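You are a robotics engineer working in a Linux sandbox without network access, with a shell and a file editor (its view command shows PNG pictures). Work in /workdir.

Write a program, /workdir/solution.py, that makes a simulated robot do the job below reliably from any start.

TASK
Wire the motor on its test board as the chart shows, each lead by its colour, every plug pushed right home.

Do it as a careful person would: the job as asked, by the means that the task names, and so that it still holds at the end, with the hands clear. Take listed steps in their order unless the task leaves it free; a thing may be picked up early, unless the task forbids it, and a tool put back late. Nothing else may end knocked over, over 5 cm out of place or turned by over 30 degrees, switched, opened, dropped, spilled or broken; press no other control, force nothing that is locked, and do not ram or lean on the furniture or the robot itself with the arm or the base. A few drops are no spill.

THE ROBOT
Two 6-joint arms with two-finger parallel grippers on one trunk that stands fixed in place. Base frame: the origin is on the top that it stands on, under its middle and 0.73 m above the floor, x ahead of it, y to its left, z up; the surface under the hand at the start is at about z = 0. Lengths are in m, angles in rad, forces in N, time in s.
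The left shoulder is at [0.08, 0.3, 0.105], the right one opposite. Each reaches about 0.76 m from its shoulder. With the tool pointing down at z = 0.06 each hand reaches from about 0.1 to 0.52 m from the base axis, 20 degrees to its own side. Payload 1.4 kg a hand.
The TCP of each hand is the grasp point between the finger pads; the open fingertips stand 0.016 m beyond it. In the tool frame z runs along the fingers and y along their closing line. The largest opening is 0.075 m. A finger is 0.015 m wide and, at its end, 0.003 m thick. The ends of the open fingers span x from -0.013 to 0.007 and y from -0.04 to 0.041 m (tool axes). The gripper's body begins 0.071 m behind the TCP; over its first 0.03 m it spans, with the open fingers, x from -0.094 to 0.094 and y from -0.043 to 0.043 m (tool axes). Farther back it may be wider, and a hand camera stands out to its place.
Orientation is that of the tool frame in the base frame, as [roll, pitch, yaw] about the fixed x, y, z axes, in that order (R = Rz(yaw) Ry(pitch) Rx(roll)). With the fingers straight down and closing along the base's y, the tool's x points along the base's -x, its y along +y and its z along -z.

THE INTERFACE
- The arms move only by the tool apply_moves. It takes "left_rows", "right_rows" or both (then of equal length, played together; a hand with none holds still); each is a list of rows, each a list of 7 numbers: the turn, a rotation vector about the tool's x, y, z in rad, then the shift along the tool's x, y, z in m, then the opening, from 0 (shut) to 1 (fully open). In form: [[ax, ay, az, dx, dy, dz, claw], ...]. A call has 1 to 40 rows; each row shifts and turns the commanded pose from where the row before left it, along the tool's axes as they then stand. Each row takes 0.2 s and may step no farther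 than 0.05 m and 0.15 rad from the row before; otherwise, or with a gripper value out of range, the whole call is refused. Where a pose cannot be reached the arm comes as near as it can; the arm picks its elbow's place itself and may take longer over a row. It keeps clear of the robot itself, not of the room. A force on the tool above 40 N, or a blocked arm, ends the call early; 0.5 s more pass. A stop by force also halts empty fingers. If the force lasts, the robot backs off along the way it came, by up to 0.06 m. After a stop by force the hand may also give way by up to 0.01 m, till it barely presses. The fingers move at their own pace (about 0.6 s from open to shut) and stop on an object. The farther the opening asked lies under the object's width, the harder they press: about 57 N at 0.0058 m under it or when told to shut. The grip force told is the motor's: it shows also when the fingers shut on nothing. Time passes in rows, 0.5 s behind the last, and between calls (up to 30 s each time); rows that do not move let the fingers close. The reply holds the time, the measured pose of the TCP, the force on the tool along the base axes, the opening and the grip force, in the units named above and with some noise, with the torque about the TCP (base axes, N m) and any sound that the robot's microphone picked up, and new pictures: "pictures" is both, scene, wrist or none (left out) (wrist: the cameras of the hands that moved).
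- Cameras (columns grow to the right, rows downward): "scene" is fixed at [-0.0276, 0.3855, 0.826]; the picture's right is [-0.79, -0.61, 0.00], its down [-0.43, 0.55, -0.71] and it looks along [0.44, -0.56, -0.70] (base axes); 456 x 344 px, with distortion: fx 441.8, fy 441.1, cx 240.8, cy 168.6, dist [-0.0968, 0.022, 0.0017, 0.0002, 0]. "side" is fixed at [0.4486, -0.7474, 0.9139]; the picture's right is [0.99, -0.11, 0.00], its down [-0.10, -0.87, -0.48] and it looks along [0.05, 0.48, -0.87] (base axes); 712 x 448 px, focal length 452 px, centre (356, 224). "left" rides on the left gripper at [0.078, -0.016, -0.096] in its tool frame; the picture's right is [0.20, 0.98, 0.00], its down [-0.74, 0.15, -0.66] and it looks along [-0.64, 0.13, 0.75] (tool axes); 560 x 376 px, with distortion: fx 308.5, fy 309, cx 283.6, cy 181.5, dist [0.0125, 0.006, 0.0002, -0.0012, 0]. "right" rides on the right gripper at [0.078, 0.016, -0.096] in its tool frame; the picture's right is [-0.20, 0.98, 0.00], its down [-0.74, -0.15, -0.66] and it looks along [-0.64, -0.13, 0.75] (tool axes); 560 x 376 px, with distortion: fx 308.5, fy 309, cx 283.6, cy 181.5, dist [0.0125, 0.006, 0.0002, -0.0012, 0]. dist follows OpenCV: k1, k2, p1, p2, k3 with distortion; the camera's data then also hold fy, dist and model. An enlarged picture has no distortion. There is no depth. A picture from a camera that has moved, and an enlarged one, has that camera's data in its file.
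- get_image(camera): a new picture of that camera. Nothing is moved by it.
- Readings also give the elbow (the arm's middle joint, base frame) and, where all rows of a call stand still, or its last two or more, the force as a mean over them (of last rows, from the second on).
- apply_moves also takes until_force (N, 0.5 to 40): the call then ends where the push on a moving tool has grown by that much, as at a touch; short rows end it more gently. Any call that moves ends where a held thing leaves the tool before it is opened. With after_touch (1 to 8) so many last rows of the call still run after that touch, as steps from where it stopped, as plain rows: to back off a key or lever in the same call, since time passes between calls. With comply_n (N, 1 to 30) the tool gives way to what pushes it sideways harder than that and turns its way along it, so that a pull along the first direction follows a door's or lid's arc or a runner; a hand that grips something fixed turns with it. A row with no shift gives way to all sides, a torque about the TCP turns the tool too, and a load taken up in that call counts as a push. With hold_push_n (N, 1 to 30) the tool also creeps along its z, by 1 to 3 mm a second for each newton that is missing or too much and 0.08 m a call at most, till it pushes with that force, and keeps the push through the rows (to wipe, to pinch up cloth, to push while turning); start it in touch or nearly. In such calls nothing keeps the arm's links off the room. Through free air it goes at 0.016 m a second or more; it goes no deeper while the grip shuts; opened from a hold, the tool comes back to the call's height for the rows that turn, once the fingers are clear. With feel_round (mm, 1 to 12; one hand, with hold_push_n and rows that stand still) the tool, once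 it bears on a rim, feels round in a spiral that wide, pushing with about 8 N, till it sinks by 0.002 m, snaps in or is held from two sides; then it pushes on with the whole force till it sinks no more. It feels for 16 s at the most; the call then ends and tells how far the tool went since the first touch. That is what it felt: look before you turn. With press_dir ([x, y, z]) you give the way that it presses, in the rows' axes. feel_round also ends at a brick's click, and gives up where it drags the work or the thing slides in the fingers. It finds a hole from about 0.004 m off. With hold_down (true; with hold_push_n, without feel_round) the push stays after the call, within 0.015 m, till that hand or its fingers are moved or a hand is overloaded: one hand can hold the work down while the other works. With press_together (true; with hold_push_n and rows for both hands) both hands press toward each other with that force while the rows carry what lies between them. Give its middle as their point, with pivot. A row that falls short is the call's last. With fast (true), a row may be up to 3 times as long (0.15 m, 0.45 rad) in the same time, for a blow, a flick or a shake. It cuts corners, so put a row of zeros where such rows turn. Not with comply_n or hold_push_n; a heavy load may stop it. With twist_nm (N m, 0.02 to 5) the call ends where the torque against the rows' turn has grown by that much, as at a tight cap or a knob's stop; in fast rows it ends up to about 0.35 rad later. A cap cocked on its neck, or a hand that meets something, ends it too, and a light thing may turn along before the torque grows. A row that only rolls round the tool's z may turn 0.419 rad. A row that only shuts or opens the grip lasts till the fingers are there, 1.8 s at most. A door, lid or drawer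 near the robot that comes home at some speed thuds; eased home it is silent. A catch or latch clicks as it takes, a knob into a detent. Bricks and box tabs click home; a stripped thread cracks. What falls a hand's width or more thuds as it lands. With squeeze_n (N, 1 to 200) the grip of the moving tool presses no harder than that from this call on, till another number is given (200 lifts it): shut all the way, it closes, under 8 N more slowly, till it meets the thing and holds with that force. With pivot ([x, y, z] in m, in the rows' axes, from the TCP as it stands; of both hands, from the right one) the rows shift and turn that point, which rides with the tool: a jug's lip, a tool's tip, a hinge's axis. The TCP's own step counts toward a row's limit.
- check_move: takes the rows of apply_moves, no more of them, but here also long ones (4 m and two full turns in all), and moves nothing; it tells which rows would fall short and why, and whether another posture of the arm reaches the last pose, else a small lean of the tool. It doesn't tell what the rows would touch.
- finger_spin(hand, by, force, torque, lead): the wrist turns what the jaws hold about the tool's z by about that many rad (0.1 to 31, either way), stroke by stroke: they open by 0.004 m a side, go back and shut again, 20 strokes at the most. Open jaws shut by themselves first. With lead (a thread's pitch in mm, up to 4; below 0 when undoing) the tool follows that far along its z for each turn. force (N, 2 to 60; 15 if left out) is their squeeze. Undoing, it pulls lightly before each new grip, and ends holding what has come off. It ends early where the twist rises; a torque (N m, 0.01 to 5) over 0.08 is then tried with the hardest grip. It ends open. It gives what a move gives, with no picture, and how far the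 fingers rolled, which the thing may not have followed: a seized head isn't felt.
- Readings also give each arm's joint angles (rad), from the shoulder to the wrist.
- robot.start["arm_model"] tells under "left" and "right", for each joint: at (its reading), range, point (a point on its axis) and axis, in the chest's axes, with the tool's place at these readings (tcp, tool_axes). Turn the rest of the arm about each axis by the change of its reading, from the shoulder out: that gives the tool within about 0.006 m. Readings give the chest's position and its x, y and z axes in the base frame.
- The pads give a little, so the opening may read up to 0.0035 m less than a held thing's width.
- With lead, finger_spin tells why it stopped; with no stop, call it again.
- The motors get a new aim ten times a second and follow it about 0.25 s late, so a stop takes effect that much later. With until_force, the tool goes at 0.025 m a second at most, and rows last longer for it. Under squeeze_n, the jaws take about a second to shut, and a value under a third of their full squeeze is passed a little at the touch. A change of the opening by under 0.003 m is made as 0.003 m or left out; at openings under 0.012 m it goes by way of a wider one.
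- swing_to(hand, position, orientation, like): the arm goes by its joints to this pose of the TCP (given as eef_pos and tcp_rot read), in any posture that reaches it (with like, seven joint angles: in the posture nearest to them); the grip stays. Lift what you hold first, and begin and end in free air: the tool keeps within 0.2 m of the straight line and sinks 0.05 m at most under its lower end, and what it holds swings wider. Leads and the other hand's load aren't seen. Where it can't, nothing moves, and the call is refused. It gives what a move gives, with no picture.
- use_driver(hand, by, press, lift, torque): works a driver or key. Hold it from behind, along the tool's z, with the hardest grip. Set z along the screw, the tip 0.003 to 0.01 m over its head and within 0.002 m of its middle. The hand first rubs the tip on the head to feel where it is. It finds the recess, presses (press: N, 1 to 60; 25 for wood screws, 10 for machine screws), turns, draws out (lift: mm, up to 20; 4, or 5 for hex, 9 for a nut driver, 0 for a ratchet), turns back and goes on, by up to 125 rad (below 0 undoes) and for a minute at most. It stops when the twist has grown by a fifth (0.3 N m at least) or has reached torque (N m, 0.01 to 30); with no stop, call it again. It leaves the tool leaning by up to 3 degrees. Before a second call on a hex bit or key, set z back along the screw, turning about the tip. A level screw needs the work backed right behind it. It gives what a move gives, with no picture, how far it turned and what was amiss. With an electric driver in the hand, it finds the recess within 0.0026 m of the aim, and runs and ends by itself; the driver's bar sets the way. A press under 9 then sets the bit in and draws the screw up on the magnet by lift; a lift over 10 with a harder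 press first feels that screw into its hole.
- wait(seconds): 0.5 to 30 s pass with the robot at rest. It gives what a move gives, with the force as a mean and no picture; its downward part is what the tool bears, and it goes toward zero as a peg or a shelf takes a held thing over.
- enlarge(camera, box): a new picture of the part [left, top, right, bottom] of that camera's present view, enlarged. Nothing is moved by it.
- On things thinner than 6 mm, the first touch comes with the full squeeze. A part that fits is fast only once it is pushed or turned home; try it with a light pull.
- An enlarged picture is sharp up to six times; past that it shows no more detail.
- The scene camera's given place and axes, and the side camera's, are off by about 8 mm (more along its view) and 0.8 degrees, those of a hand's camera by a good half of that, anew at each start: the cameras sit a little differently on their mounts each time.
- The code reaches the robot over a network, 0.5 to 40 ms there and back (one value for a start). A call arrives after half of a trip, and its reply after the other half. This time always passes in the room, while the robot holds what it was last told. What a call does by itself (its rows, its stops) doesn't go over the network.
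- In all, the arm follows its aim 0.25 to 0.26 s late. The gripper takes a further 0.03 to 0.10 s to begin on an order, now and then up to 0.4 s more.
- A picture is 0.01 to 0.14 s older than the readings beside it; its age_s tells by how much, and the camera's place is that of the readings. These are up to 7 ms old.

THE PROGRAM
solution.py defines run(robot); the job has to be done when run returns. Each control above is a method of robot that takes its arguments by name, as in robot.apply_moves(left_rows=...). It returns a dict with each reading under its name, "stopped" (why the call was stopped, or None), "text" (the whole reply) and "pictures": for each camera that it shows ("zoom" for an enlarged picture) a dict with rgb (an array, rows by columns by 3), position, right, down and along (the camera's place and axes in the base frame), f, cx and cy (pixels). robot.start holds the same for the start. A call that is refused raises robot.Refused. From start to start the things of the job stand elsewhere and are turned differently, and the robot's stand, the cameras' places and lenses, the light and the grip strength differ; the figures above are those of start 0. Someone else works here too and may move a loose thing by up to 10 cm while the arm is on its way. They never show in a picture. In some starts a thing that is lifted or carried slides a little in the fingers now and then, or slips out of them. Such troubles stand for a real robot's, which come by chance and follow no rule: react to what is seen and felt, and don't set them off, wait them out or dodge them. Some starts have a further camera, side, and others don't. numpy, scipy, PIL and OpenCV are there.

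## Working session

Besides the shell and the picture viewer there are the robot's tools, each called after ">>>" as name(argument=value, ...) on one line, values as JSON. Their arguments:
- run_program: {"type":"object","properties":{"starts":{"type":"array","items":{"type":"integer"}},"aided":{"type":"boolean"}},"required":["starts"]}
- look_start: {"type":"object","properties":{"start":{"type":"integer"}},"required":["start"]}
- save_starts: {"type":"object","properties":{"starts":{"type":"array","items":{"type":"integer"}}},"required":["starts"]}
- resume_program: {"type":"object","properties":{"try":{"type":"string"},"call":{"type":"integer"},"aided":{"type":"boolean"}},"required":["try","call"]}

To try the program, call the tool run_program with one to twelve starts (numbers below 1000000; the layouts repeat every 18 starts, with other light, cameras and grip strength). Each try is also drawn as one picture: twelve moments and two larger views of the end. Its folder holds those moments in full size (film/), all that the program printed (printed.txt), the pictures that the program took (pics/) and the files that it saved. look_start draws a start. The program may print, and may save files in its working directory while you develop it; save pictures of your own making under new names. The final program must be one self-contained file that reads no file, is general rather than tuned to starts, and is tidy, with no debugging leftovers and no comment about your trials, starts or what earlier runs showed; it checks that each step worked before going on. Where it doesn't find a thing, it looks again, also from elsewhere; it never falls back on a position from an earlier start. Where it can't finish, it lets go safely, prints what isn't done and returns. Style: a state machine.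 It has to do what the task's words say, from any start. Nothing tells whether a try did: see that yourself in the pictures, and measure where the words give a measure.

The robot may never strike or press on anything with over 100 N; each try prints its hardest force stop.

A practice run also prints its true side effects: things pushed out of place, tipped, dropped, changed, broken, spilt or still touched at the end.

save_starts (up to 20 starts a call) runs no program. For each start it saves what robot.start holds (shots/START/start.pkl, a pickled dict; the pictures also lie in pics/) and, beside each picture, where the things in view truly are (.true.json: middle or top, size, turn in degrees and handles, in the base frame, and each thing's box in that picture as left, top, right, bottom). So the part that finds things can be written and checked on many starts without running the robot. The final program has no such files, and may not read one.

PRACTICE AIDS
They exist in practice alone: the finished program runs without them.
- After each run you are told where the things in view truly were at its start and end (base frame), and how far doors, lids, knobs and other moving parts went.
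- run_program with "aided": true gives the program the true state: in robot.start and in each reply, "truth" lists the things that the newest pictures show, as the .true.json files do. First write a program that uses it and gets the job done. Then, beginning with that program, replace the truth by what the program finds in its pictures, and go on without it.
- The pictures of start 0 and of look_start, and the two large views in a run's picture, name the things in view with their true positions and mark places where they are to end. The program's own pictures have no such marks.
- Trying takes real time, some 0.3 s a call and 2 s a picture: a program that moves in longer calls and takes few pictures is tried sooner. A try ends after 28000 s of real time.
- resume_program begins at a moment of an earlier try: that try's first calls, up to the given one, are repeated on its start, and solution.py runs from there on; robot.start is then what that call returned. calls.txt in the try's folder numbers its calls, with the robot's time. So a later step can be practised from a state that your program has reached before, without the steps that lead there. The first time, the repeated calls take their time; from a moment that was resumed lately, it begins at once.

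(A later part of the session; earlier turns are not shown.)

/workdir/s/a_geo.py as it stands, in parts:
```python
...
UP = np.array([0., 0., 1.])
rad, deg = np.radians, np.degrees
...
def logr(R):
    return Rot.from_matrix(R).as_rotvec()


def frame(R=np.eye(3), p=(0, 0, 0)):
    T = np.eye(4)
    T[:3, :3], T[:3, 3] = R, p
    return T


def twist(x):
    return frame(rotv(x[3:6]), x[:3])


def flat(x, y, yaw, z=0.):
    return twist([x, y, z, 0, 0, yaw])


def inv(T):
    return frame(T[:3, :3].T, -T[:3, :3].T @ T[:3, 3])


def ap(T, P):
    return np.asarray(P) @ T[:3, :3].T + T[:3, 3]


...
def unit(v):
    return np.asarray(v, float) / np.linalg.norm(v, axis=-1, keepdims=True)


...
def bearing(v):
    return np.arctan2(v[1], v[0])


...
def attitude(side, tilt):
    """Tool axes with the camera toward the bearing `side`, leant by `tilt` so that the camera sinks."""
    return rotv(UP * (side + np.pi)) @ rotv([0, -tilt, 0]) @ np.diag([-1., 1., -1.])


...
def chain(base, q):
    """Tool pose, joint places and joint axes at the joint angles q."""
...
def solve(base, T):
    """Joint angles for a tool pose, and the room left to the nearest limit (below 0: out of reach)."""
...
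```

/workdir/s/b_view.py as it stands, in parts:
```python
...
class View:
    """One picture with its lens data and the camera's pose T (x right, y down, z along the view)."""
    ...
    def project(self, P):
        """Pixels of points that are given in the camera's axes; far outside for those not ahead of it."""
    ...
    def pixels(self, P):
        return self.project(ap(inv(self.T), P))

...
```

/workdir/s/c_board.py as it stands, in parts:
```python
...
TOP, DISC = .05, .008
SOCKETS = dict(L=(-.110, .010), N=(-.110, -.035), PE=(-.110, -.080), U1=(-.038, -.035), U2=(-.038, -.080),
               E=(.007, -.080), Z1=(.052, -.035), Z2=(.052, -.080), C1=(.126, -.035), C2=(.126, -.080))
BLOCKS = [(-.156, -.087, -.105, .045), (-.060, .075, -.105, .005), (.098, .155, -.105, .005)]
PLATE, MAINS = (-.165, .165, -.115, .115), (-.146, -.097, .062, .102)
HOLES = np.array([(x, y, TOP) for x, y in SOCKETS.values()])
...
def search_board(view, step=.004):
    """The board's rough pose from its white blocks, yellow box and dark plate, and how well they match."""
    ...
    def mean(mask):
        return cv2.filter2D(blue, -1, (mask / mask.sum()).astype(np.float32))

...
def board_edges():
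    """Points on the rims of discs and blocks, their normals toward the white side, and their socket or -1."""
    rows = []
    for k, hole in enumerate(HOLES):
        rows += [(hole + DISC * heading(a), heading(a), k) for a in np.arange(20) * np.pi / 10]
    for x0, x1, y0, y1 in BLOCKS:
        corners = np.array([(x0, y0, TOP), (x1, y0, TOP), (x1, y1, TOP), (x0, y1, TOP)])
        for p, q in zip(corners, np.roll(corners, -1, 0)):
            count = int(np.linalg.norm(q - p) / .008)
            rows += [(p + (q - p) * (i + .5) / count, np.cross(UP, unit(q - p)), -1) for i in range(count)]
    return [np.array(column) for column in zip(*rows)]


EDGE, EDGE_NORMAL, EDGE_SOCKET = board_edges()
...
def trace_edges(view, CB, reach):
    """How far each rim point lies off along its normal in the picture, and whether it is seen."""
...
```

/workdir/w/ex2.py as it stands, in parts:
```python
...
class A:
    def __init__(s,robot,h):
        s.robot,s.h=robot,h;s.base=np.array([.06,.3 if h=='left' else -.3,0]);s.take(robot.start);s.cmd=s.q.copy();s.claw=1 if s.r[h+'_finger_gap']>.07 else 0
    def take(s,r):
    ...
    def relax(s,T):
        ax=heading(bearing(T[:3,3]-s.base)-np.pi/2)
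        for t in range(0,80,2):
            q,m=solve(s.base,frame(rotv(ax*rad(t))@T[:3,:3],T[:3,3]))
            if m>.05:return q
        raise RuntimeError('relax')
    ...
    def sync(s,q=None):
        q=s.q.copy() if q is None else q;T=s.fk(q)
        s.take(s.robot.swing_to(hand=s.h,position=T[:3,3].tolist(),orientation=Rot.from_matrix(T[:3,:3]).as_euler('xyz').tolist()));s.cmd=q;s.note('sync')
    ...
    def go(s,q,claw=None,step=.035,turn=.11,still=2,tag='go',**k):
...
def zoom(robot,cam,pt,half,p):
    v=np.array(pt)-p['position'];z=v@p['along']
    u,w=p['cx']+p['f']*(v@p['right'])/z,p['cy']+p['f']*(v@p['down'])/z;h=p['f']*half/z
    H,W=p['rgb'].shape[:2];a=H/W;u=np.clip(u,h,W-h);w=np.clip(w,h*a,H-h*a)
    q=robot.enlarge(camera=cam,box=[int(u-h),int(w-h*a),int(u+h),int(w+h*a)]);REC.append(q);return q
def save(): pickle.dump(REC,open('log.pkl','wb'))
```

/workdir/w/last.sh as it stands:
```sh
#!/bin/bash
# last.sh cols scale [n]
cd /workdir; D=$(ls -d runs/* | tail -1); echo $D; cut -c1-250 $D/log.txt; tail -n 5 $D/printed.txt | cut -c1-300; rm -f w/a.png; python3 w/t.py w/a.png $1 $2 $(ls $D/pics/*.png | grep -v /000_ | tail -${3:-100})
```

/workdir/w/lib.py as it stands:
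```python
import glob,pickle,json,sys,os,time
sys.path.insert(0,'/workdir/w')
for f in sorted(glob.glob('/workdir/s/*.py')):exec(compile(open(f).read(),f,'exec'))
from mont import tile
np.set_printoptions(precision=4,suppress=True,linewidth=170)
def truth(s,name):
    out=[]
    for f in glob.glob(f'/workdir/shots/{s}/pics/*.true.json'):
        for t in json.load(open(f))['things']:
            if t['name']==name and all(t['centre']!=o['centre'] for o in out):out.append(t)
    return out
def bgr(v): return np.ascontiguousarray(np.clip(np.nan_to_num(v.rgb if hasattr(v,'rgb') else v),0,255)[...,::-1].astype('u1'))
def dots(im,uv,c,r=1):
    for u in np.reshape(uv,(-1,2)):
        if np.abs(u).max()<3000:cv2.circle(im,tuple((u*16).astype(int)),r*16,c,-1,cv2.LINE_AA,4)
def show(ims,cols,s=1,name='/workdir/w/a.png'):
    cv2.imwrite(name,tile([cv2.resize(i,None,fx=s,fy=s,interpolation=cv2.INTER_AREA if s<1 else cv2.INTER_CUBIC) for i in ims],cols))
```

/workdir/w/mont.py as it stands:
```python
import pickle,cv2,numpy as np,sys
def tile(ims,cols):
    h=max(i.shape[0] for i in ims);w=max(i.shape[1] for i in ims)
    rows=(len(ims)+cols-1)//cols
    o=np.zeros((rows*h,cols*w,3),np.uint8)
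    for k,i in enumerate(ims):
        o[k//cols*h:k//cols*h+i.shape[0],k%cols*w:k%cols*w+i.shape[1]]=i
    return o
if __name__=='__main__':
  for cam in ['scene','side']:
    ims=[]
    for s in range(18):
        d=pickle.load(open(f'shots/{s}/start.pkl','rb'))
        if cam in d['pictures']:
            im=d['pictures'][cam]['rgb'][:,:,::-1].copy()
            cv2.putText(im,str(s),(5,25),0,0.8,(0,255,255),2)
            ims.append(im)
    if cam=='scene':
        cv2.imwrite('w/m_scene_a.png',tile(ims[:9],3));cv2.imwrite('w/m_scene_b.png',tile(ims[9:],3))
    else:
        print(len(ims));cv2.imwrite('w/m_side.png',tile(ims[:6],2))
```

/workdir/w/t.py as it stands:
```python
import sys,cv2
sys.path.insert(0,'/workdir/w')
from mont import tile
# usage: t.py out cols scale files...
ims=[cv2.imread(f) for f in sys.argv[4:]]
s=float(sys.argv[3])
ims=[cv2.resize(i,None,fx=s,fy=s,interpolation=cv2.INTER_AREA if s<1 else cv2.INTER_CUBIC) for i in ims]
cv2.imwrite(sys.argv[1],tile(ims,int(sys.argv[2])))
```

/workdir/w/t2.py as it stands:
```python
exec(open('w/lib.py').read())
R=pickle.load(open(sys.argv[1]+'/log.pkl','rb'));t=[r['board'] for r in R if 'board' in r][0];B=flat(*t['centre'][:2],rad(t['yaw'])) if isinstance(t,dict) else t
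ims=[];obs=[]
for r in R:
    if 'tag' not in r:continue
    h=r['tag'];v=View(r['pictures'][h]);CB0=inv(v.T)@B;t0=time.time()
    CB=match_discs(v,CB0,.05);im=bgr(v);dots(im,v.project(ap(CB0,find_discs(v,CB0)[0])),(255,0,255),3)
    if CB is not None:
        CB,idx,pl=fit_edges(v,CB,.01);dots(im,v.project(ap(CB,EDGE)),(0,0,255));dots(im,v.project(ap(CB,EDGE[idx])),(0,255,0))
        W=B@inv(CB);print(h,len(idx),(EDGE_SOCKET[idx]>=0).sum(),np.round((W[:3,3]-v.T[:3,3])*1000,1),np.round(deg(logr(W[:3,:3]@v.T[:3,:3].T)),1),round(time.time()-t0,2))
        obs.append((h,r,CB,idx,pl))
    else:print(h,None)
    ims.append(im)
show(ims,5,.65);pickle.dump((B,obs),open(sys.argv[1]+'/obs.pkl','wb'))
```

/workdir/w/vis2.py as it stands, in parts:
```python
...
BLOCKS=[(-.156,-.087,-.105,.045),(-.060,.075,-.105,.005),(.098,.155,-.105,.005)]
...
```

View /workdir/w/a.png

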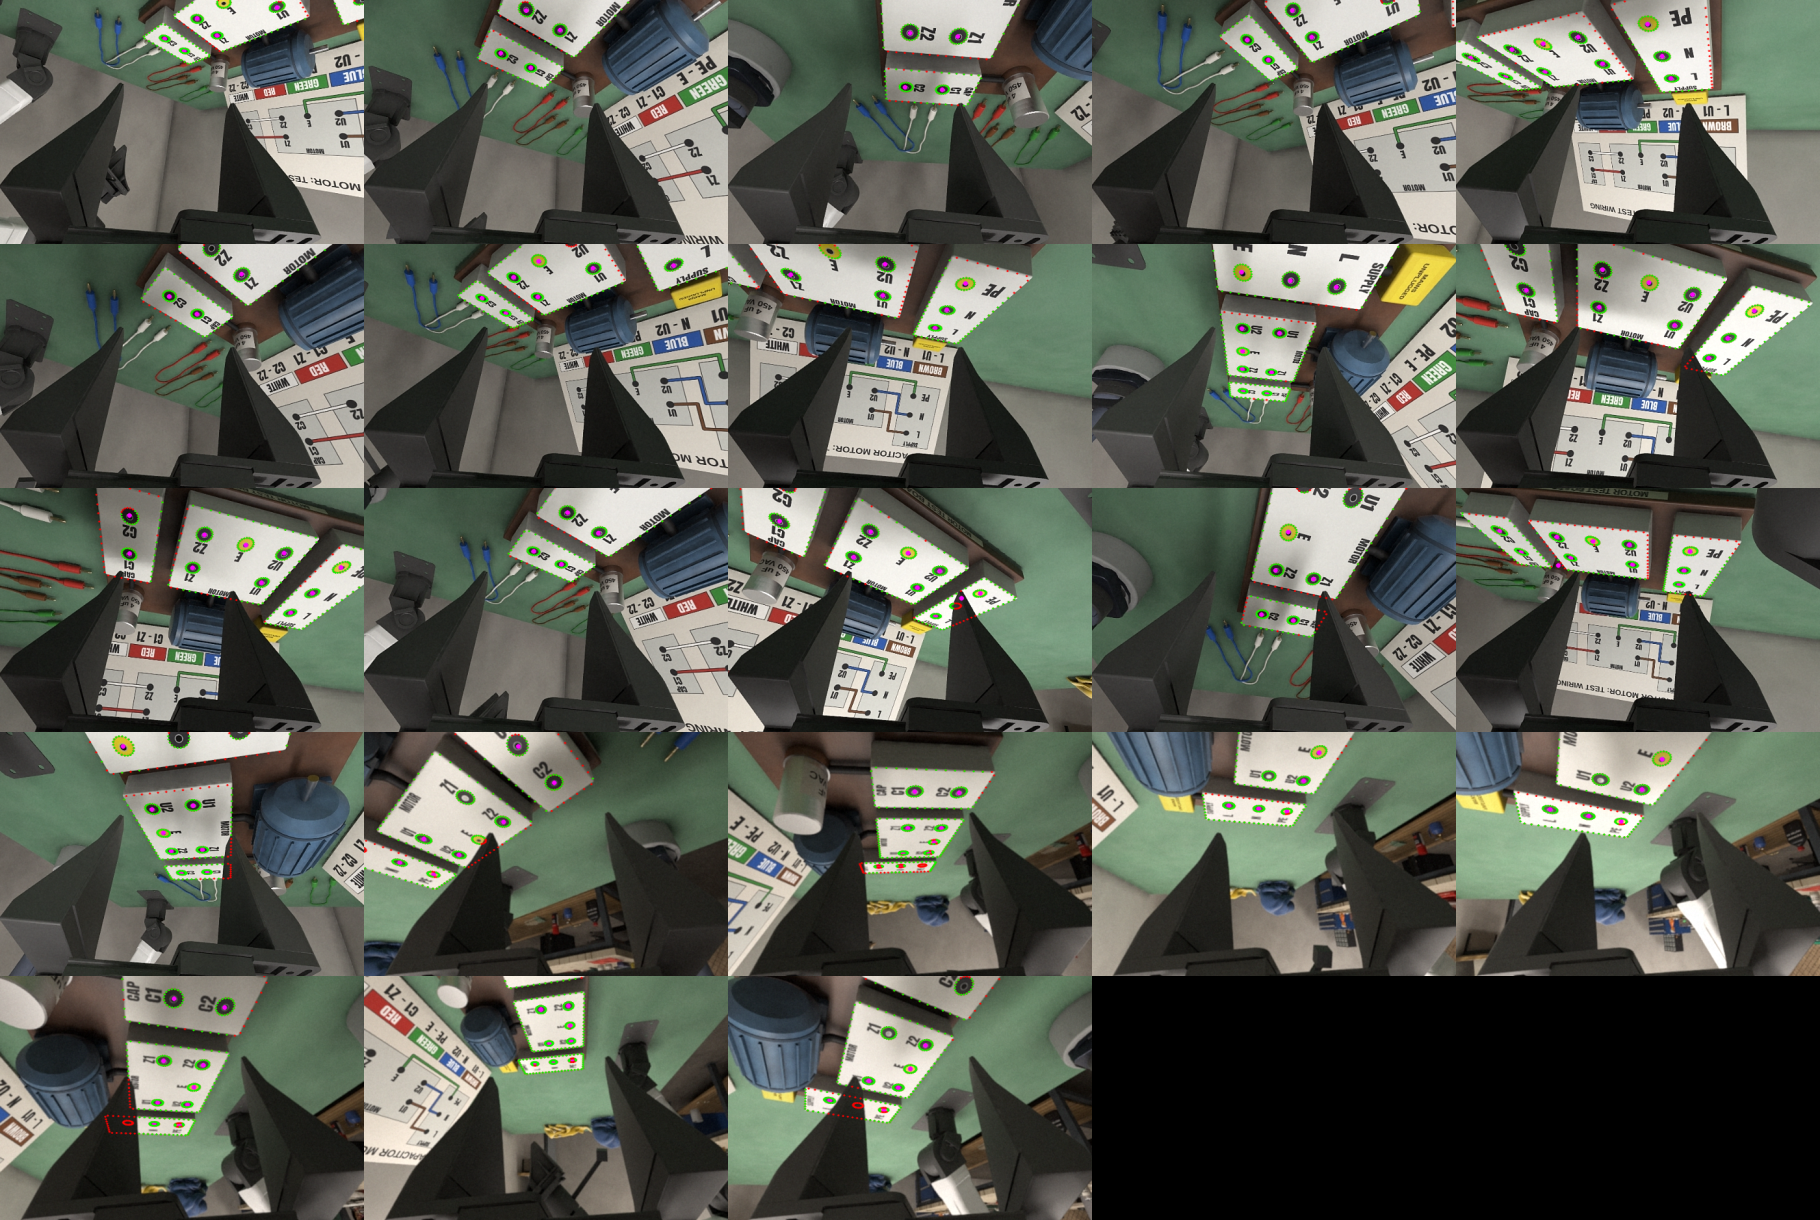

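```bash
cd /workdir; cat > w/t3.py <<'E'
exec(open('w/lib.py').read())
B,obs=pickle.load(open('runs/017_start13/obs.pkl','rb'))
side=np.full(len(EDGE),-1);k=0;i=200
for x0,x1,y0,y1 in BLOCKS:
    for L in(x1-x0,y1-y0,x1-x0,y1-y0):
        n=int(abs(L)/.008+1e-9);
        j=i
        while j<len(EDGE) and np.allclose(EDGE_NORMAL[j],EDGE_NORMAL[i]):j+=1
        side[i:j]=k;k+=1;i=j
D=[]
for h,r,CB,idx,pl in obs:
    v=View(r['pictures'][h]);off,seen=trace_edges(v,CB,.0025);rays=ap(CB,EDGE+EDGE_NORMAL*off[:,None])[seen]
    D.append((CB,np.flatnonzero(seen),unit(np.cross(rays,np.cross(UP,EDGE_NORMAL[seen])@CB[:3,:3].T))))
def f(x):
    E=EDGE.copy();s=EDGE_SOCKET>=0
    E[s,:2]+=x[:20].reshape(10,2)[EDGE_SOCKET[s]];E[s]+=EDGE_NORMAL[s]*x[20];E[~s]+=EDGE_NORMAL[~s]*x[21:33][side[~s],None];E[~s,2]+=x[33]
    out=[x[:20]/.004]
    for n,(CB,idx,pl) in enumerate(D):
        P=ap(twist(x[34+6*n:40+6*n])@CB,E[idx]);out.append((P*pl).sum(1)/P[:,2]*308/.3)
    return np.concatenate(out)
s=least_squares(f,np.zeros(34+6*len(D)),loss='cauchy',x_scale=.001);x=s.x
print(np.round((HOLES[:,:2]+x[:20].reshape(10,2))*1000,2).tolist(),x[20]*1000,x[33]*1000,np.median(abs(s.fun))*.3)
e=x[21:33].reshape(3,4);print(np.round((np.array(BLOCKS)+np.c_[e[:,3],-e[:,1],e[:,0],-e[:,2]])*1000,1))
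E
time python3 w/t3.py
```

```text
[[-108.97, 9.76], [-108.97, -35.44], [-108.99, -80.58], [-37.71, -35.39], [-37.73, -80.55], [6.87, -80.54], [51.57, -35.33], [51.57, -80.5], [125.83, -35.29], [125.81, -80.47]] -0.003159552600820756 -0.899827950452964 0.11228009109184155
[[-156.1  -86.3 -105.4   44.9]
 [ -60.8   74.2 -105.4    4.7]
 [  97.7  154.4 -105.3    4.7]]
real	0m3.430s
user	0m5.705s
sys	0m0.120s
```

```bash
cd /workdir; python3 - <<'E'
s=open('s/c_board.py').read()
a=s.index('SOCKETS =');b=s.index('PLATE, MAINS')
s=s[:a]+'''SOCKETS = dict(L=(-.1090, .0097), N=(-.1090, -.0354), PE=(-.1090, -.0805), U1=(-.0377, -.0354), U2=(-.0377, -.0805),
               E=(.0069, -.0805), Z1=(.0516, -.0354), Z2=(.0516, -.0805), C1=(.1258, -.0354), C2=(.1258, -.0805))
BLOCKS = [(-.1561, -.0863, -.1054, .0449), (-.0608, .0742, -.1054, .0047), (.0977, .1544, -.1054, .0047)]
'''+s[b:]
s=s.replace("(x1, y1, TOP), (x0, y1, TOP)])","(x1, y1, TOP), (x0, y1, TOP)]) - .0009 * UP")
open('s/c_board.py','w').write(s)
E
python3 w/t2.py runs/017_start13 >/dev/null; cat > w/t4.py <<'E'
exec(open('w/lib.py').read())
B,obs=pickle.load(open(sys.argv[1]+'/obs.pkl','rb'))
def pose_of(r,h): return frame(Rot.from_euler('xyz',r[h+'_tcp_rot']).as_matrix(),r[h+'_eef_pos'])
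def torques(base,q):
    T,P,A=chain(base,q);C=[(P[1]+P[2])/2,.3*P[2]+.7*P[3],(P[3]+P[4])/2,P[4],ap(T,[-.04,0,-.11])];M=[1.1,.7,.45,.37,.9]
    return np.array([sum(m*9.8*np.cross(c-P[j],-UP)@A[j] for k,(c,m) in enumerate(zip(C,M)) if k+1>=j) for j in range(6)])
for h in('left','right'):
  base=np.array([.06,.3 if h=='left' else -.3,0]);O=[]
  for hh,r,CB,idx,pl in obs:
    if hh!=h:continue
    v=View(r['pictures'][h]);T=pose_of(r,h);q=solve(base,T)[0];O.append((q,torques(base,q),inv(T)@v.T,CB,idx,pl))
  if not O:continue
  print(h,'mount spread',np.std([o[2][:3,3] for o in O],0));M=O[0][2]
  for name,use in(('off',[0,0,0]),('off+flex',[1,0,0]),('off+flex+scale',[1,0,1]),('all',[1,1,1])):
    def cam(x,o): return chain(base,o[0]+x[:6]+use[0]*x[15:21]*o[1]+use[1]*x[21:27]*np.tanh(o[1]/.1))[0]@M@twist(x[6:12])
    def f(x,detail=False):
        W=B@flat(*x[12:15]);out=[]
        for o in O:
            CB=o[3].copy();CB[:3,3]*=1+use[2]*x[27]
            c=ap(CB,EDGE[o[4]].mean(0)*(1+use[2]*x[27]));Cm=cam(x,o)
            out.append(np.r_[(ap(Cm,c)-ap(W,EDGE[o[4]].mean(0)*(1+use[2]*x[27])))*1000,deg(logr(Cm[:3,:3]@CB[:3,:3]@W[:3,:3].T))*3])
        if detail:return np.array(out)
        return np.r_[np.ravel(out),x[:6]/.05,x[6:9]/.003,x[9:12]/.01,x[12:14]/.0005,x[14]/.005,x[15:21]/[.01,.005,.005,.02,.03,.03],x[21:27]/.01,x[27]/.02]
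    x=least_squares(f,np.zeros(28),x_scale=.01).x;e=f(x,True)
    print(name,'rms mm',e[:,:3].std(0).round(2),'deg',(e[:,3:].std(0)/3).round(2),'\n   off',deg(x[:6]).round(2),'mount',(x[6:9]*1000).round(1),deg(x[9:12]).round(2),'flex',(x[15:21]*1000).round(1),'back',(x[21:27]*1000).round(1),x[27].round(4))
  print(e.round(1))
E
python3 w/t4.py runs/017_start13
```

```text
left mount spread [0.0002 0.0003 0.0001]
off rms mm [0.97 1.06 1.55] deg [0.23 0.16 0.18] 
   off [-0.93 -0.23  0.66 -1.35  0.13 -1.06] mount [ 4.3 -0.1 -9.4] [-0.37  0.42 -0.09] flex [0. 0. 0. 0. 0. 0.] back [0. 0. 0. 0. 0. 0.] 0.0
off+flex rms mm [0.86 1.31 0.71] deg [0.22 0.21 0.17] 
   off [-0.91 -1.23 -0.07 -1.17  0.11 -0.95] mount [ 4.1 -0.5 -8.3] [-0.46  0.41 -0.07] flex [ 0.   3.4  2.4  7.1 33.4  0. ] back [0. 0. 0. 0. 0. 0.] 0.0
off+flex+scale rms mm [0.76 0.85 0.9 ] deg [0.21 0.22 0.17] 
   off [-0.69 -1.49  0.69 -1.65  0.08 -0.78] mount [ 4.  -1.  -4.9] [-0.4   0.39 -0.09] flex [ 0.   3.8  1.9  9.  23.4  0. ] back [0. 0. 0. 0. 0. 0.] -0.0186
all rms mm [0.75 0.86 0.89] deg [0.21 0.22 0.17] 
   off [-0.7  -1.61  0.61 -1.56  0.07 -0.79] mount [ 4.  -1.2 -4.6] [-0.46  0.38 -0.09] flex [ 0.   3.7  1.8  9.3 10.6  0. ] back [0.  2.6 0.4 0.4 3.2 0. ] -0.0182
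[[ 0.9  2.   0.2 -0.5  0.4  0.6]
 [ 0.6  0.3  0.6 -0.   1.3  0.4]
 [-1.7 -1.1 -0.5 -0.9  1.3 -0.9]
 [ 0.6  0.3  1.8 -0.3  0.5  0.1]
 [ 1.  -1.  -1.9  0.2 -1.3 -0.7]
 [ 0.1  0.3  0.7  0.6  0.8  0. ]
 [ 0.7  0.9  0.4 -0.5 -0.1  0.9]
 [ 0.9 -0.2 -0.9 -0.7 -0.4  0.4]
 [-0.1  0.6 -0.9  0.1  0.4 -0.3]
 [-0.1 -0.7  0.2  0.9  0.6 -0.2]
 [-1.  -1.4  0.5  1.3  1.7 -0.6]
 [-0.3  0.5  0.6 -0.7  0.7  0. ]
 [ 0.2 -0.7  0.5  0.2  0.7 -0.6]
 [ 0.1 -0.8  0.5 -0.8  0.7 -0.8]
 [ 1.3  0.4 -1.1 -0.7  0.4 -0. ]
 [-0.3  0.4 -0.8 -0.1  0.6 -0.2]]
right mount spread [0.0002 0.0001 0.0001]
off rms mm [0.78 0.66 0.55] deg [0.16 0.21 0.28] 
   off [ 0.3   1.87 -1.41  0.53 -2.06 -4.58] mount [ 2.3  1.  -1.5] [1.02 0.65 0.08] flex [0. 0. 0. 0. 0. 0.] back [0. 0. 0. 0. 0. 0.] 0.0
off+flex rms mm [0.77 0.62 0.55] deg [0.15 0.22 0.28] 
   off [ 0.24  1.8  -1.63  0.45 -2.12 -4.61] mount [ 2.5  1.  -0.9] [0.96 0.72 0.12] flex [0.  0.1 0.7 4.2 2.8 0. ] back [0. 0. 0. 0. 0. 0.] 0.0
off+flex+scale rms mm [0.78 0.55 0.57] deg [0.13 0.21 0.28] 
   off [ 0.28  1.32 -1.53  0.53 -2.11 -4.61] mount [ 1.8  1.1 -1.5] [1.   0.7  0.18] flex [0.  0.4 1.1 2.3 4.1 0. ] back [0. 0. 0. 0. 0. 0.] 0.0056
all rms mm [0.76 0.54 0.57] deg [0.13 0.21 0.27] 
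   off [ 0.3   1.23 -1.54  0.64 -2.03 -4.59] mount [ 1.7  1.1 -1.7] [1.02 0.68 0.17] flex [0.  0.5 1.4 2.8 2.2 0. ] back [-0.   0.9 -1.1 -2.2  1.5  0. ] 0.006
[[-0.6  0.2  0.2  0.1 -0.8  1.1]
 [ 0.6 -0.2  0.1 -0.1  0.3 -0.6]
 [-0.2 -1.  -1.3  0.2 -0.1 -0.1]
 [-0.6  0.8  0.6  1.2 -0.3  0.4]
 [ 1.  -0.5  0.5  0.2  0.6 -0.8]
 [ 0.7 -0.1  0.   0.3  1.3 -1.3]
 [-1.2  0.1 -0.4  0.4  0.1  1. ]]
```

```bash
cd /workdir; cat > w/t5.py <<'E'
exec(open('w/lib.py').read())
def pose_of(r,h): return frame(Rot.from_euler('xyz',r[h+'_tcp_rot']).as_matrix(),r[h+'_eef_pos'])
ims=[]
for d in('017_start13','017_start0'):
  for r in pickle.load(open(f'runs/{d}/log.pkl','rb')):
    if 'fing' not in r:continue
    h=r['fing'];v=View(r['pictures'][h]);T=pose_of(r,h);g=r[h+'_finger_gap']/2;im=(255*(bgr(v)/255.)**.55).astype('u1')
    Pt=np.array([(x,s*g,z) for s in(-1,1) for x,z in((.007,.016),(0,.016),(-.013,.016),(0,0),(0,-.02))])
    dots(im,v.pixels(ap(T,Pt)),(0,0,255));ims.append(im[60:,60:500])
    if g>.03:print(h,repr(inv(T)@v.T))
show(ims,3,1.4)
E
python3 w/t5.py
```

```text
left array([[ 0.2029, -0.738 , -0.6435,  0.0779],
       [ 0.9792,  0.1531,  0.1332, -0.0168],
       [ 0.0003, -0.6572,  0.7537, -0.0966],
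       [ 0.    ,  0.    ,  0.    ,  1.    ]])
right array([[-0.2038, -0.738 , -0.6433,  0.0777],
       [ 0.979 , -0.1527, -0.1349,  0.0163],
       [ 0.0013, -0.6573,  0.7536, -0.0954],
       [ 0.    ,  0.    ,  0.    ,  1.    ]])
```

View /workdir/w/a.png

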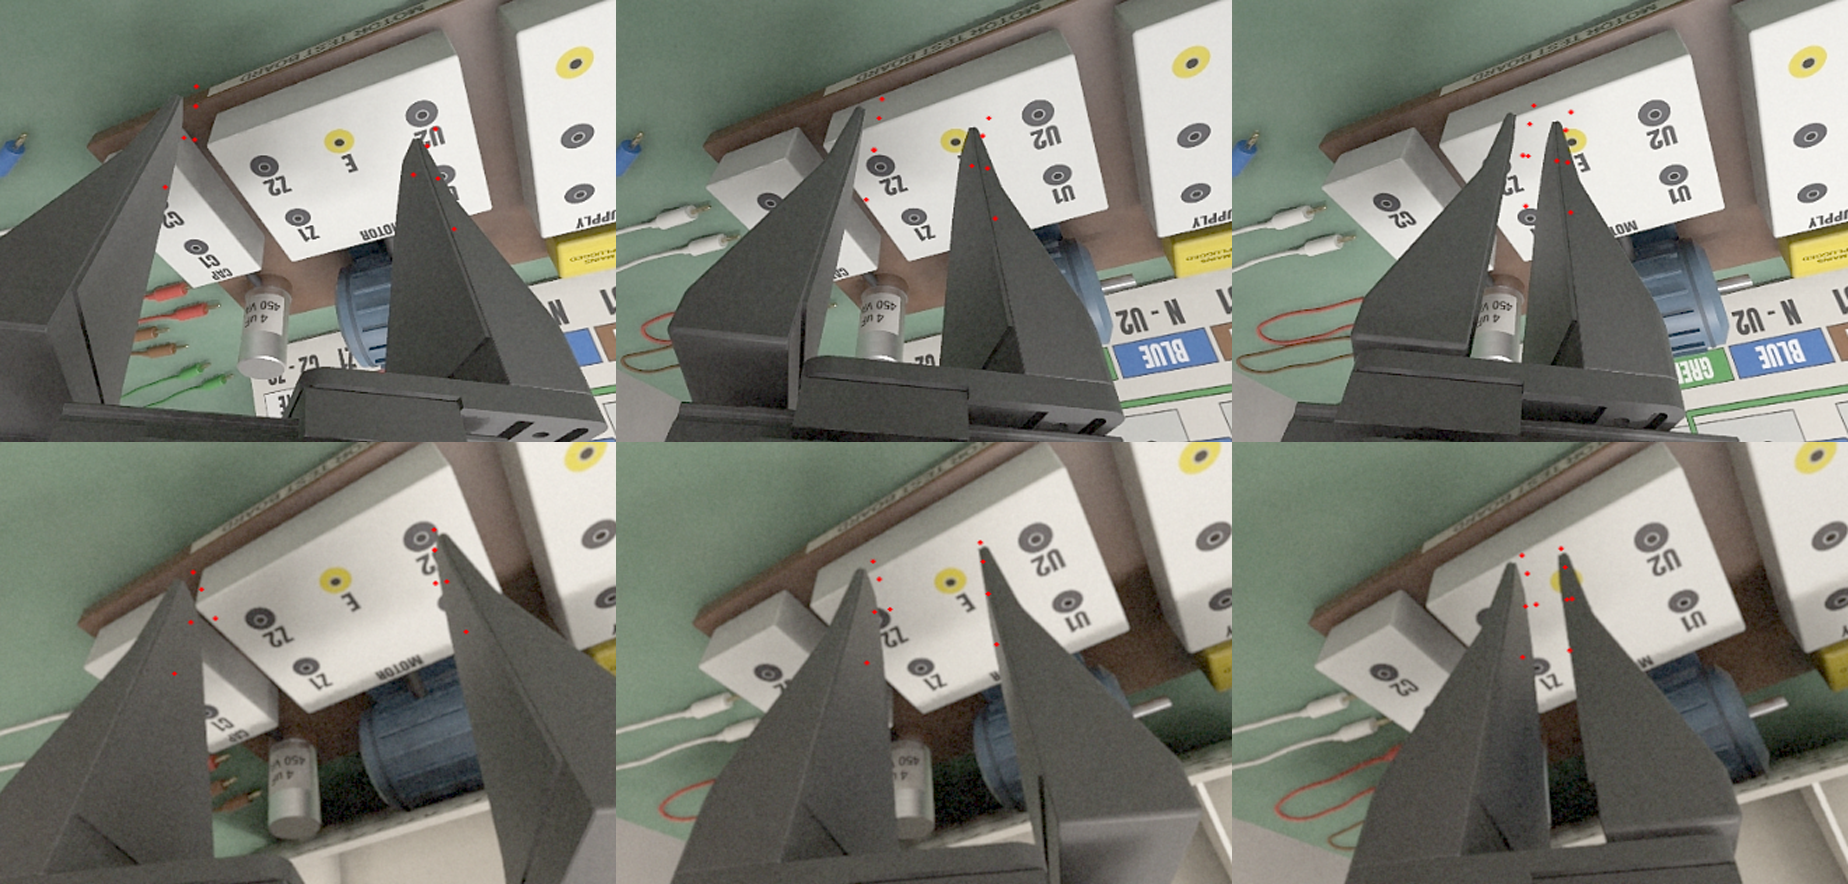

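```bash
cd /workdir; cat > w/t6.py <<'E'
exec(open('w/lib.py').read())
def pose_of(r,h): return frame(Rot.from_euler('xyz',r[h+'_tcp_rot']).as_matrix(),r[h+'_eef_pos'])
def tip(v,M,bright,g,s):
    P=np.array([(.004,s*(g+.0015),.016),(.0,s*(g+.006),-.014)]);a,b=v.project(ap(inv(M),P)).round().astype(int)
    box=np.s_[a[1]-25:b[1]+6,a[0]-35:a[0]+35];w=cv2.GaussianBlur(bright,(0,0),.7)[box]
    level=np.percentile(w[-12:],15);back=np.median(w[:6])
    lab,_=ndi.label(w<min((level+back)/2,level*1.5+15));k=np.bincount(lab[-1][lab[-1]>0]).argmax();y,x=np.nonzero(lab==k)
    top=y<=y.min()+2
    return np.array([x[top].mean()+a[0]-35,y.min()-.5+a[1]-25]),y.min()>2 and back>1.5*level
ims=[];S=[]
for s in range(18):
    d=pickle.load(open(f'shots/{s}/start.pkl','rb'))
    for h in('left','right'):
        v=View(d['pictures'][h]);M=inv(pose_of(d,h))@v.T;g=d[h+'_finger_gap']/2
        try:(a,o1),(b,o2)=tip(v,M,v.rgb.max(-1),g,-1),tip(v,M,v.rgb.max(-1),g,1)
        except Exception:continue
        im=bgr(v);dots(im,np.array([a,b]),(0,0,255))
        if o1 and o2:ims.append(im[100:200,160:400]);S.append((h,v,M,g,a,b))
def f(x): return np.concatenate([(v.project(ap(inv(M),[(x[0],x[3]-g-x[1],x[2]),(x[0],x[3]+g+x[1],x[2])]))-[a,b]).ravel() for h,v,M,g,a,b in S]+[[(x[2]-.016)/1e-5]])
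r=least_squares(f,[.004,.0015,.016,0],x_scale=.001,loss='soft_l1',f_scale=8);print(len(S),r.x);e=r.fun[:-1].reshape(-1,4);print(e.std(0),(e[:,2]-e[:,0]).std(),(e[:,3]-e[:,1]).std())
for h in('left','right'):print(h,e[[s[0]==h for s in S]].mean(0))
show(ims,6,1.2)
E
python3 w/t6.py
```

```text
23 [0.0053 0.0018 0.016  0.0004]
[13.6297  8.6991  7.2099  6.9603] 9.901585840397289 4.224813370190518
left [ 3.2739 -1.1024  2.3352 -2.3014]
right [-12.5126   6.7316  -2.5063   3.1544]
```

View /workdir/w/a.png

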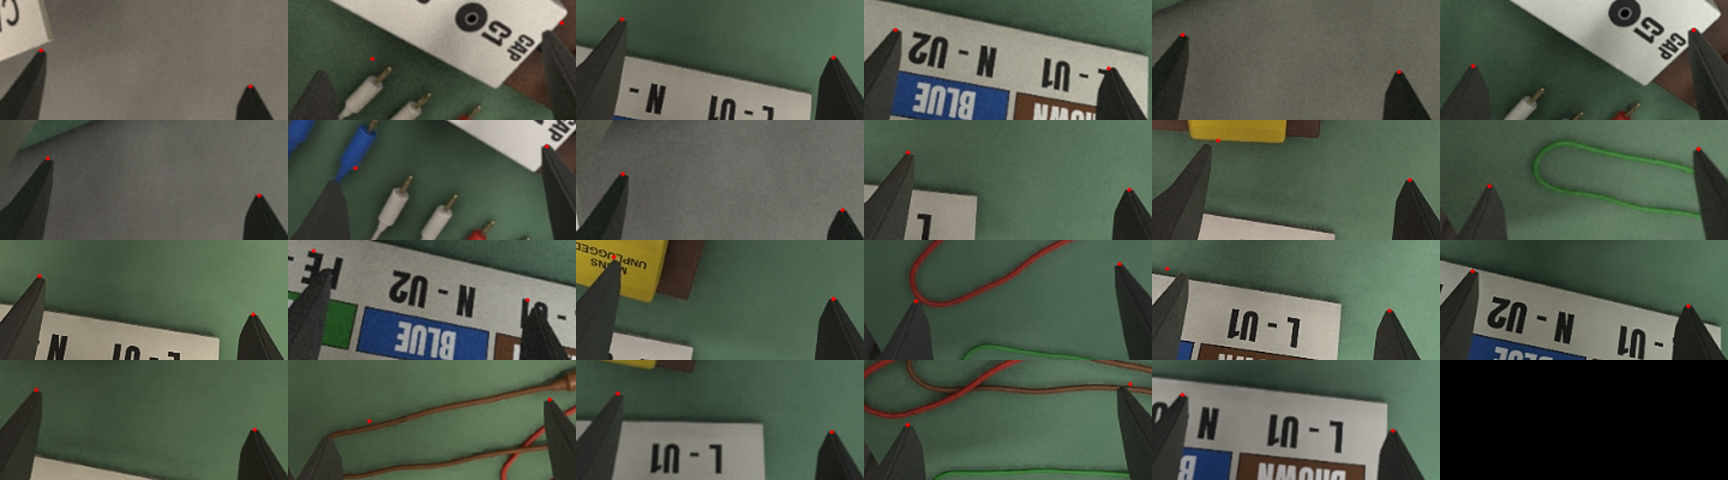

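```bash
cd /workdir; cat > w/t7.py <<'E'
exec(open('w/lib.py').read())
def pose_of(r,h): return frame(Rot.from_euler('xyz',r[h+'_tcp_rot']).as_matrix(),r[h+'_eef_pos'])
R=pickle.load(open('runs/017_start13/log.pkl','rb'))
r=[r for r in R if 'fing' in r][2];v=View(r['pictures']['left']);M=inv(pose_of(r,'left'))@v.T@twist([.004,-.001,-.005,-.007,.007,0])
for u in((1512,114),(1485,168),(1360,297),(1352,335),(1557,122),(1582,188),(1668,318),(1684,380),(1712,428),(1330,415),(1375,347)):
    uv=np.array([(u[0]-1232)/1.4+60,u[1]/1.4+60]);d=M[:3,:3]@np.r_[(uv-v.centre)/v.f,1]
    print(u,[(M[:3,3]+d*(x-M[0,3])/d[0]).round(3) for x in(.006,-.01)])
E
python3 w/t7.py; cat > w/e4.py <<'E'
def run(robot):
    a=A(robot,'right');b=A(robot,'left');a.sync();Pc=robot.start['pictures'];b.sync()
    q=b.q.copy();q[1:]=[-.55,.35,1.0,0,0];b.go(q);q[0]=.8;b.go(q)
    zoom(robot,'scene',[.53,.13,.13],.26,Pc['scene'])
    for side,claw in((180,1),(90,1),(270,.16)):
        a.go(a.relax(frame(attitude(rad(side),0),[.3,-.25,.12])),claw=claw,still=4)
        for c in('side','scene'):zoom(robot,c,[.3,-.25,.24],.24,Pc[c])
    zoom(robot,'side',[.53,.13,.13],.26,Pc['side'])
    save()
E
cd /workdir; cat s/a_geo.py w/vis2.py w/ex2.py w/e4.py > solution.py
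```

```text
(1512, 114) [array([ 0.006, -0.007,  0.013]), array([-0.01 , -0.006,  0.037])]
(1485, 168) [array([ 0.006, -0.013, -0.014]), array([-0.01 , -0.013,  0.004])]
(1360, 297) [array([ 0.006, -0.033, -0.055]), array([-0.01 , -0.036, -0.045])]
(1352, 335) [array([ 0.006, -0.032, -0.062]), array([-0.01 , -0.035, -0.054])]
(1557, 122) [array([0.006, 0.007, 0.013]), array([-0.01 ,  0.011,  0.037])]
(1582, 188) [array([ 0.006,  0.013, -0.016]), array([-0.01 ,  0.019,  0.002])]
(1668, 318) [array([ 0.006,  0.029, -0.052]), array([-0.01 ,  0.038, -0.042])]
(1684, 380) [array([ 0.006,  0.03 , -0.065]), array([-0.01 ,  0.039, -0.057])]
(1712, 428) [array([ 0.006,  0.033, -0.073]), array([-0.01 ,  0.043, -0.067])]
(1330, 415) [array([ 0.006, -0.031, -0.075]), array([-0.01 , -0.034, -0.07 ])]
(1375, 347) [array([ 0.006, -0.027, -0.064]), array([-0.01 , -0.03 , -0.056])]
```

>>> run_program(starts=[13], aided=true)

```text
start 13: the program ran to its end; ended at 20 s after 15 calls; force stops 0; side effects: none; picture: runs/018_start13/film.png
truly, at the start (base frame, m): brown lead middle [0.406, -0.268, 0.002]; brown plug middle [0.396, -0.154, 0.006], turned 2.0 degrees; brown plug middle [0.432, -0.157, 0.006], turned -2.0 degrees; blue lead middle [0.194, -0.201, 0.003]; blue plug middle [0.134, -0.103, 0.006], turned 23.0 degrees; blue plug middle [0.167, -0.09, 0.006], turned 21.0 degrees; green lead middle [0.532, -0.261, 0.002]; green plug middle [0.486, -0.156, 0.006], turned 21.0 degrees; green plug middle [0.52, -0.147, 0.006], turned 17.0 degrees; red lead middle [0.359, -0.196, 0.002]; red plug middle [0.343, -0.082, 0.006], turned 62.0 degrees; red plug middle [0.379, -0.083, 0.006], turned 173.0 degrees; white lead middle [0.239, -0.214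, 0.003]; white plug middle [0.227, -0.1, 0.006], turned 1.0 degrees; white plug middle [0.262, -0.102, 0.006], turned -3.0 degrees; motor test board middle [0.292, 0.136, 0.048], turned -90.0 degrees
truly, at the end (base frame, m): brown lead middle [0.406, -0.268, 0.002]; brown plug middle [0.396, -0.154, 0.006], turned 2.0 degrees; brown plug middle [0.432, -0.157, 0.006], turned -2.0 degrees; blue lead middle [0.194, -0.201, 0.003]; blue plug middle [0.134, -0.103, 0.006], turned 23.0 degrees; blue plug middle [0.167, -0.09, 0.006], turned 21.0 degrees; green lead middle [0.532, -0.261, 0.002]; green plug middle [0.486, -0.156, 0.006], turned 21.0 degrees; green plug middle [0.52, -0.147, 0.006], turned 17.0 degrees; red lead middle [0.359, -0.196, 0.002]; red plug middle [0.343, -0.082, 0.006], turned 62.0 degrees; red plug middle [0.379, -0.083, 0.006], turned 173.0 degrees; white lead middle [0.239, -0.214, 0.003]; white plug middle [0.227, -0.1, 0.006], turned 1.0 degrees; white plug middle [0.262, -0.102, 0.006], turned -3.0 degrees; motor test board middle [0.292, 0.136, 0.048], turned -90.0 degrees
```

```bash
cd /workdir; w/last.sh 3 .9 8 >/dev/null
```

```text
(no output)
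```

View /workdir/w/a.png

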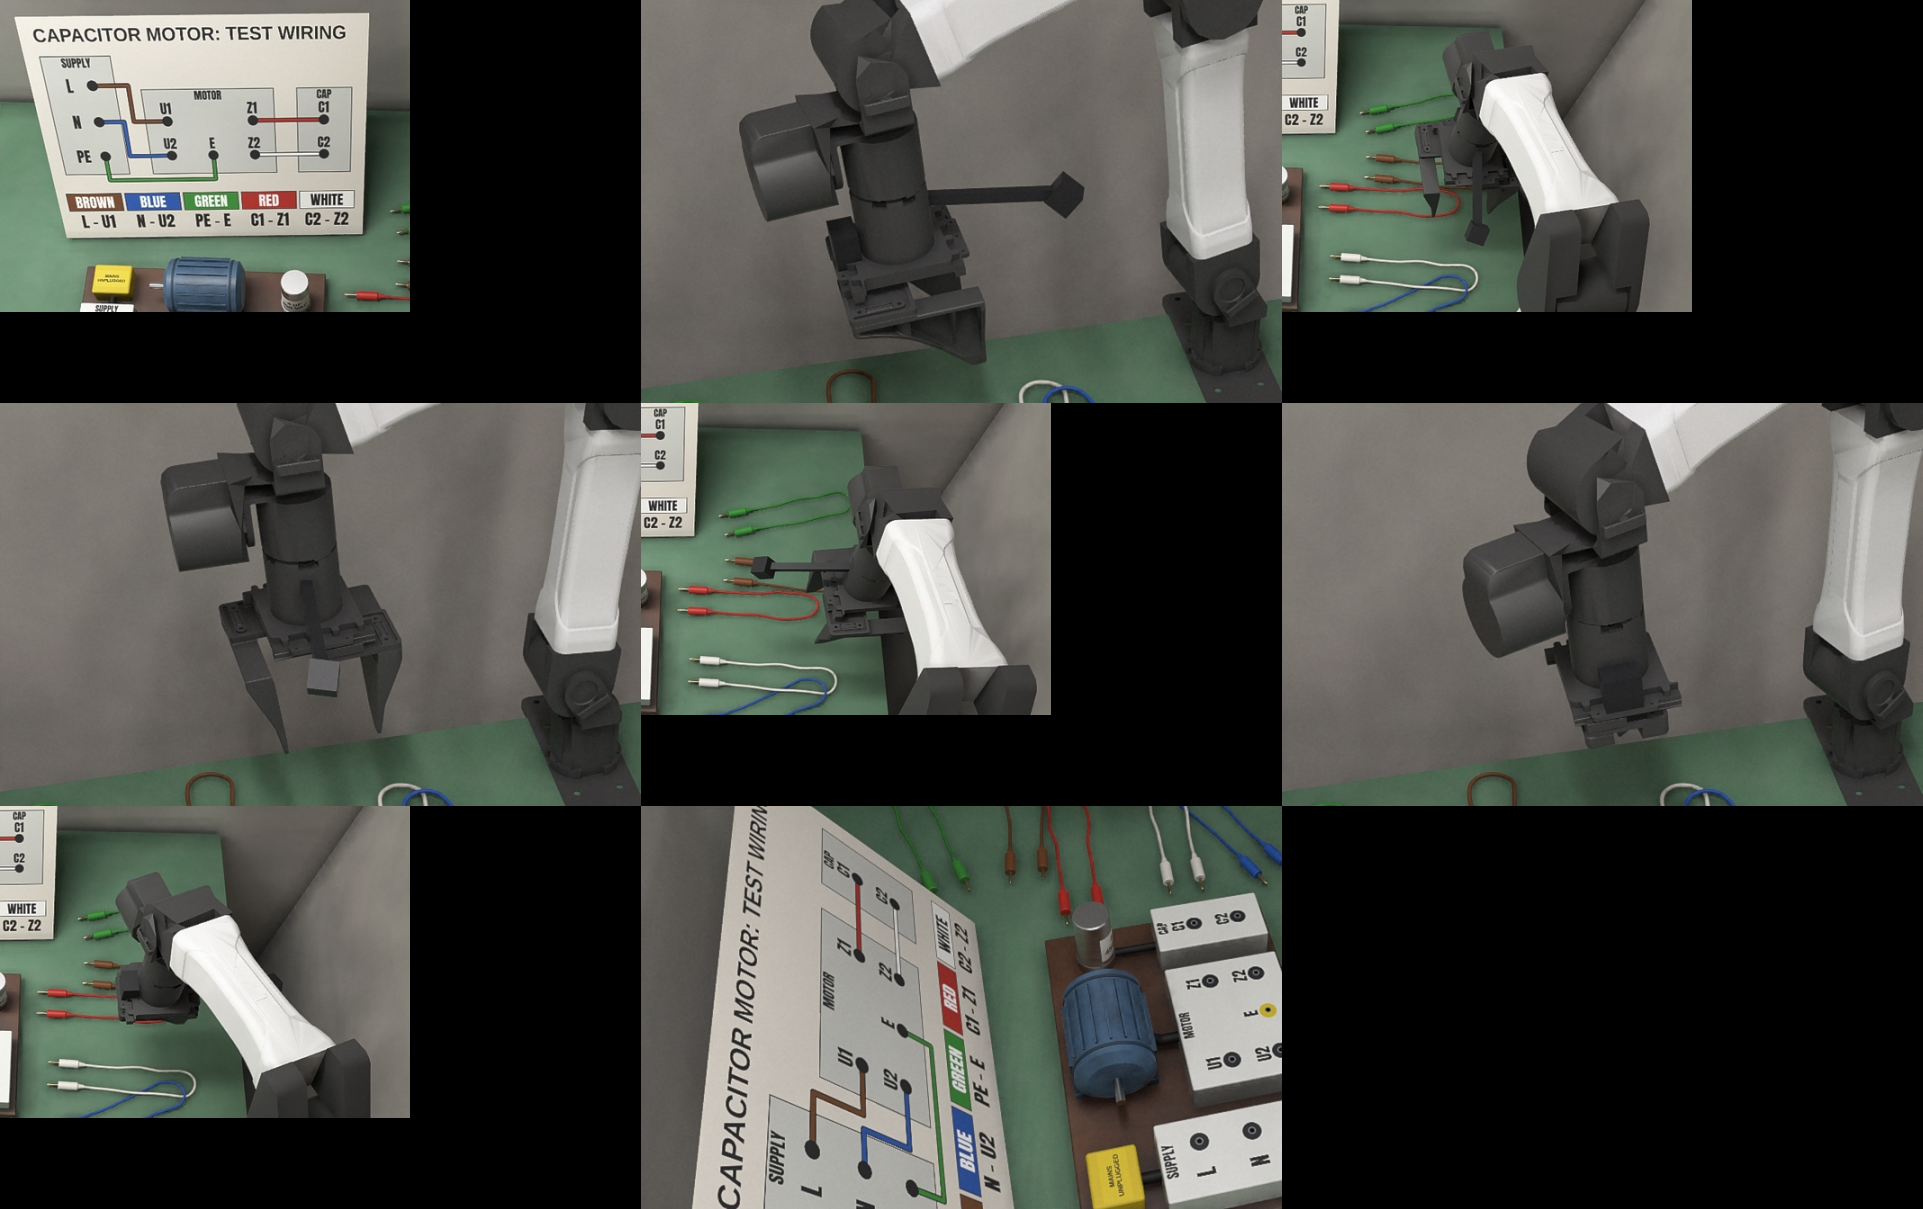

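```bash
cd /workdir; python3 - <<'E'
exec(open('w/lib.py').read())
for s in range(18):
    d=pickle.load(open(f'shots/{s}/start.pkl','rb'));t=truth(s,'motor test board');c=truth(s,'wiring chart')
    B=flat(*t[0]['centre'][:2],rad(t[0]['yaw'])) if t else search_board(View(d['pictures']['scene']))[1]
    o=f'{s} {B[:2,3]} {deg(bearing(B[:3,0])):.0f} '
    if c:o+=f"chart {ap(inv(B),c[0]['centre'])[:2].round(3)} {c[0]['yaw']-deg(bearing(B[:3,0])):.0f}"
    pl=np.array([ap(inv(B),p['centre']) for k in('blue','white','red','brown','green') for p in truth(s,k+' plug')])
    print(o,'plugs X',pl[:,0].min().round(2),pl[:,0].max().round(2),'Y',pl[:,1].min().round(2),pl[:,1].max().round(2),d['left_eef_pos'],d['right_eef_pos'])
E
```

```text
0 [ 0.353 -0.159] -47  plugs X 0.18 0.24 Y -0.2 0.28 [0.309, 0.295, 0.2922] [0.398, -0.2951, 0.1222]
1 [0.282 0.168] -87  plugs X 0.24 0.33 Y -0.19 0.21 [0.3974, 0.2948, 0.1138] [0.3982, -0.2947, 0.1222]
2 [0.29  0.168] -84 chart [0.002 0.25 ] -6 plugs X 0.23 0.36 Y -0.18 0.2 [0.3975, 0.2944, 0.119] [0.3972, -0.2947, 0.1255]
3 [ 0.353 -0.158] -48  plugs X 0.2 0.25 Y -0.16 0.22 [0.3102, 0.2955, 0.18] [0.398, -0.2944, 0.1218]
4 [0.29  0.172] -96 chart [-0.029  0.236] 4 plugs X 0.25 0.35 Y -0.13 0.24 [0.3976, 0.2941, 0.1056] [0.3978, -0.2951, 0.1253]
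5 [ 0.335 -0.139] -46  plugs X 0.21 0.25 Y -0.11 0.21 [0.3091, 0.2943, 0.1802] [0.3979, -0.2943, 0.1216]
6 [ 0.282 -0.172] -88 chart [-0.061  0.283] -0 plugs X 0.23 0.31 Y -0.15 0.28 [0.398, 0.2944, 0.1093] [0.1864, -0.6297, 0.1174]
7 [ 0.346 -0.152] -48 chart [-0.061  0.264] -1 plugs X 0.22 0.26 Y -0.19 0.24 [0.3095, 0.2954, 0.1797] [0.1579, -0.5386, 0.1263]
8 [0.302 0.118] -81  plugs X 0.22 0.37 Y -0.13 0.21 [0.3982, 0.2944, 0.1083] [0.3973, -0.2943, 0.1216]
9 [0.326 0.131] -85  plugs X 0.23 0.33 Y -0.13 0.2 [0.3973, 0.2945, 0.1147] [0.3978, -0.294, 0.1222]
10 [0.273 0.171] -83  plugs X 0.21 0.36 Y -0.18 0.22 [0.3977, 0.294, 0.1148] [0.3982, -0.2945, 0.1221]
11 [0.266 0.176] -84 chart [-0.016  0.263] -9 plugs X 0.22 0.35 Y -0.08 0.25 [0.3974, 0.2948, 0.1143] [0.3978, -0.2957, 0.1221]
12 [0.341 0.121] -92  plugs X 0.21 0.32 Y -0.14 0.29 [0.3978, 0.2948, 0.1144] [0.3984, -0.2945, 0.1222]
13 [0.292 0.136] -90  plugs X 0.22 0.29 Y -0.16 0.23 [0.3979, 0.2949, 0.1142] [0.3986, -0.2951, 0.122]
14 [0.266 0.168] -96 chart [-0.053  0.275] 4 plugs X 0.22 0.34 Y -0.06 0.3 [0.3976, 0.2944, 0.1141] [0.3982, -0.2947, 0.122]
15 [0.302 0.12 ] -88  plugs X 0.22 0.32 Y -0.09 0.31 [0.3973, 0.2949, 0.1146] [0.3983, -0.295, 0.1223]
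16 [0.299 0.119] -92  plugs X 0.24 0.34 Y -0.12 0.3 [0.3979, 0.2942, 0.1161] [0.3974, -0.2945, 0.1232]
17 [0.246 0.164] -84 chart [0.038 0.301] -1 plugs X 0.21 0.32 Y -0.14 0.23 [0.3956, 0.2945, 0.1079] [0.3976, -0.2952, 0.1276]
```

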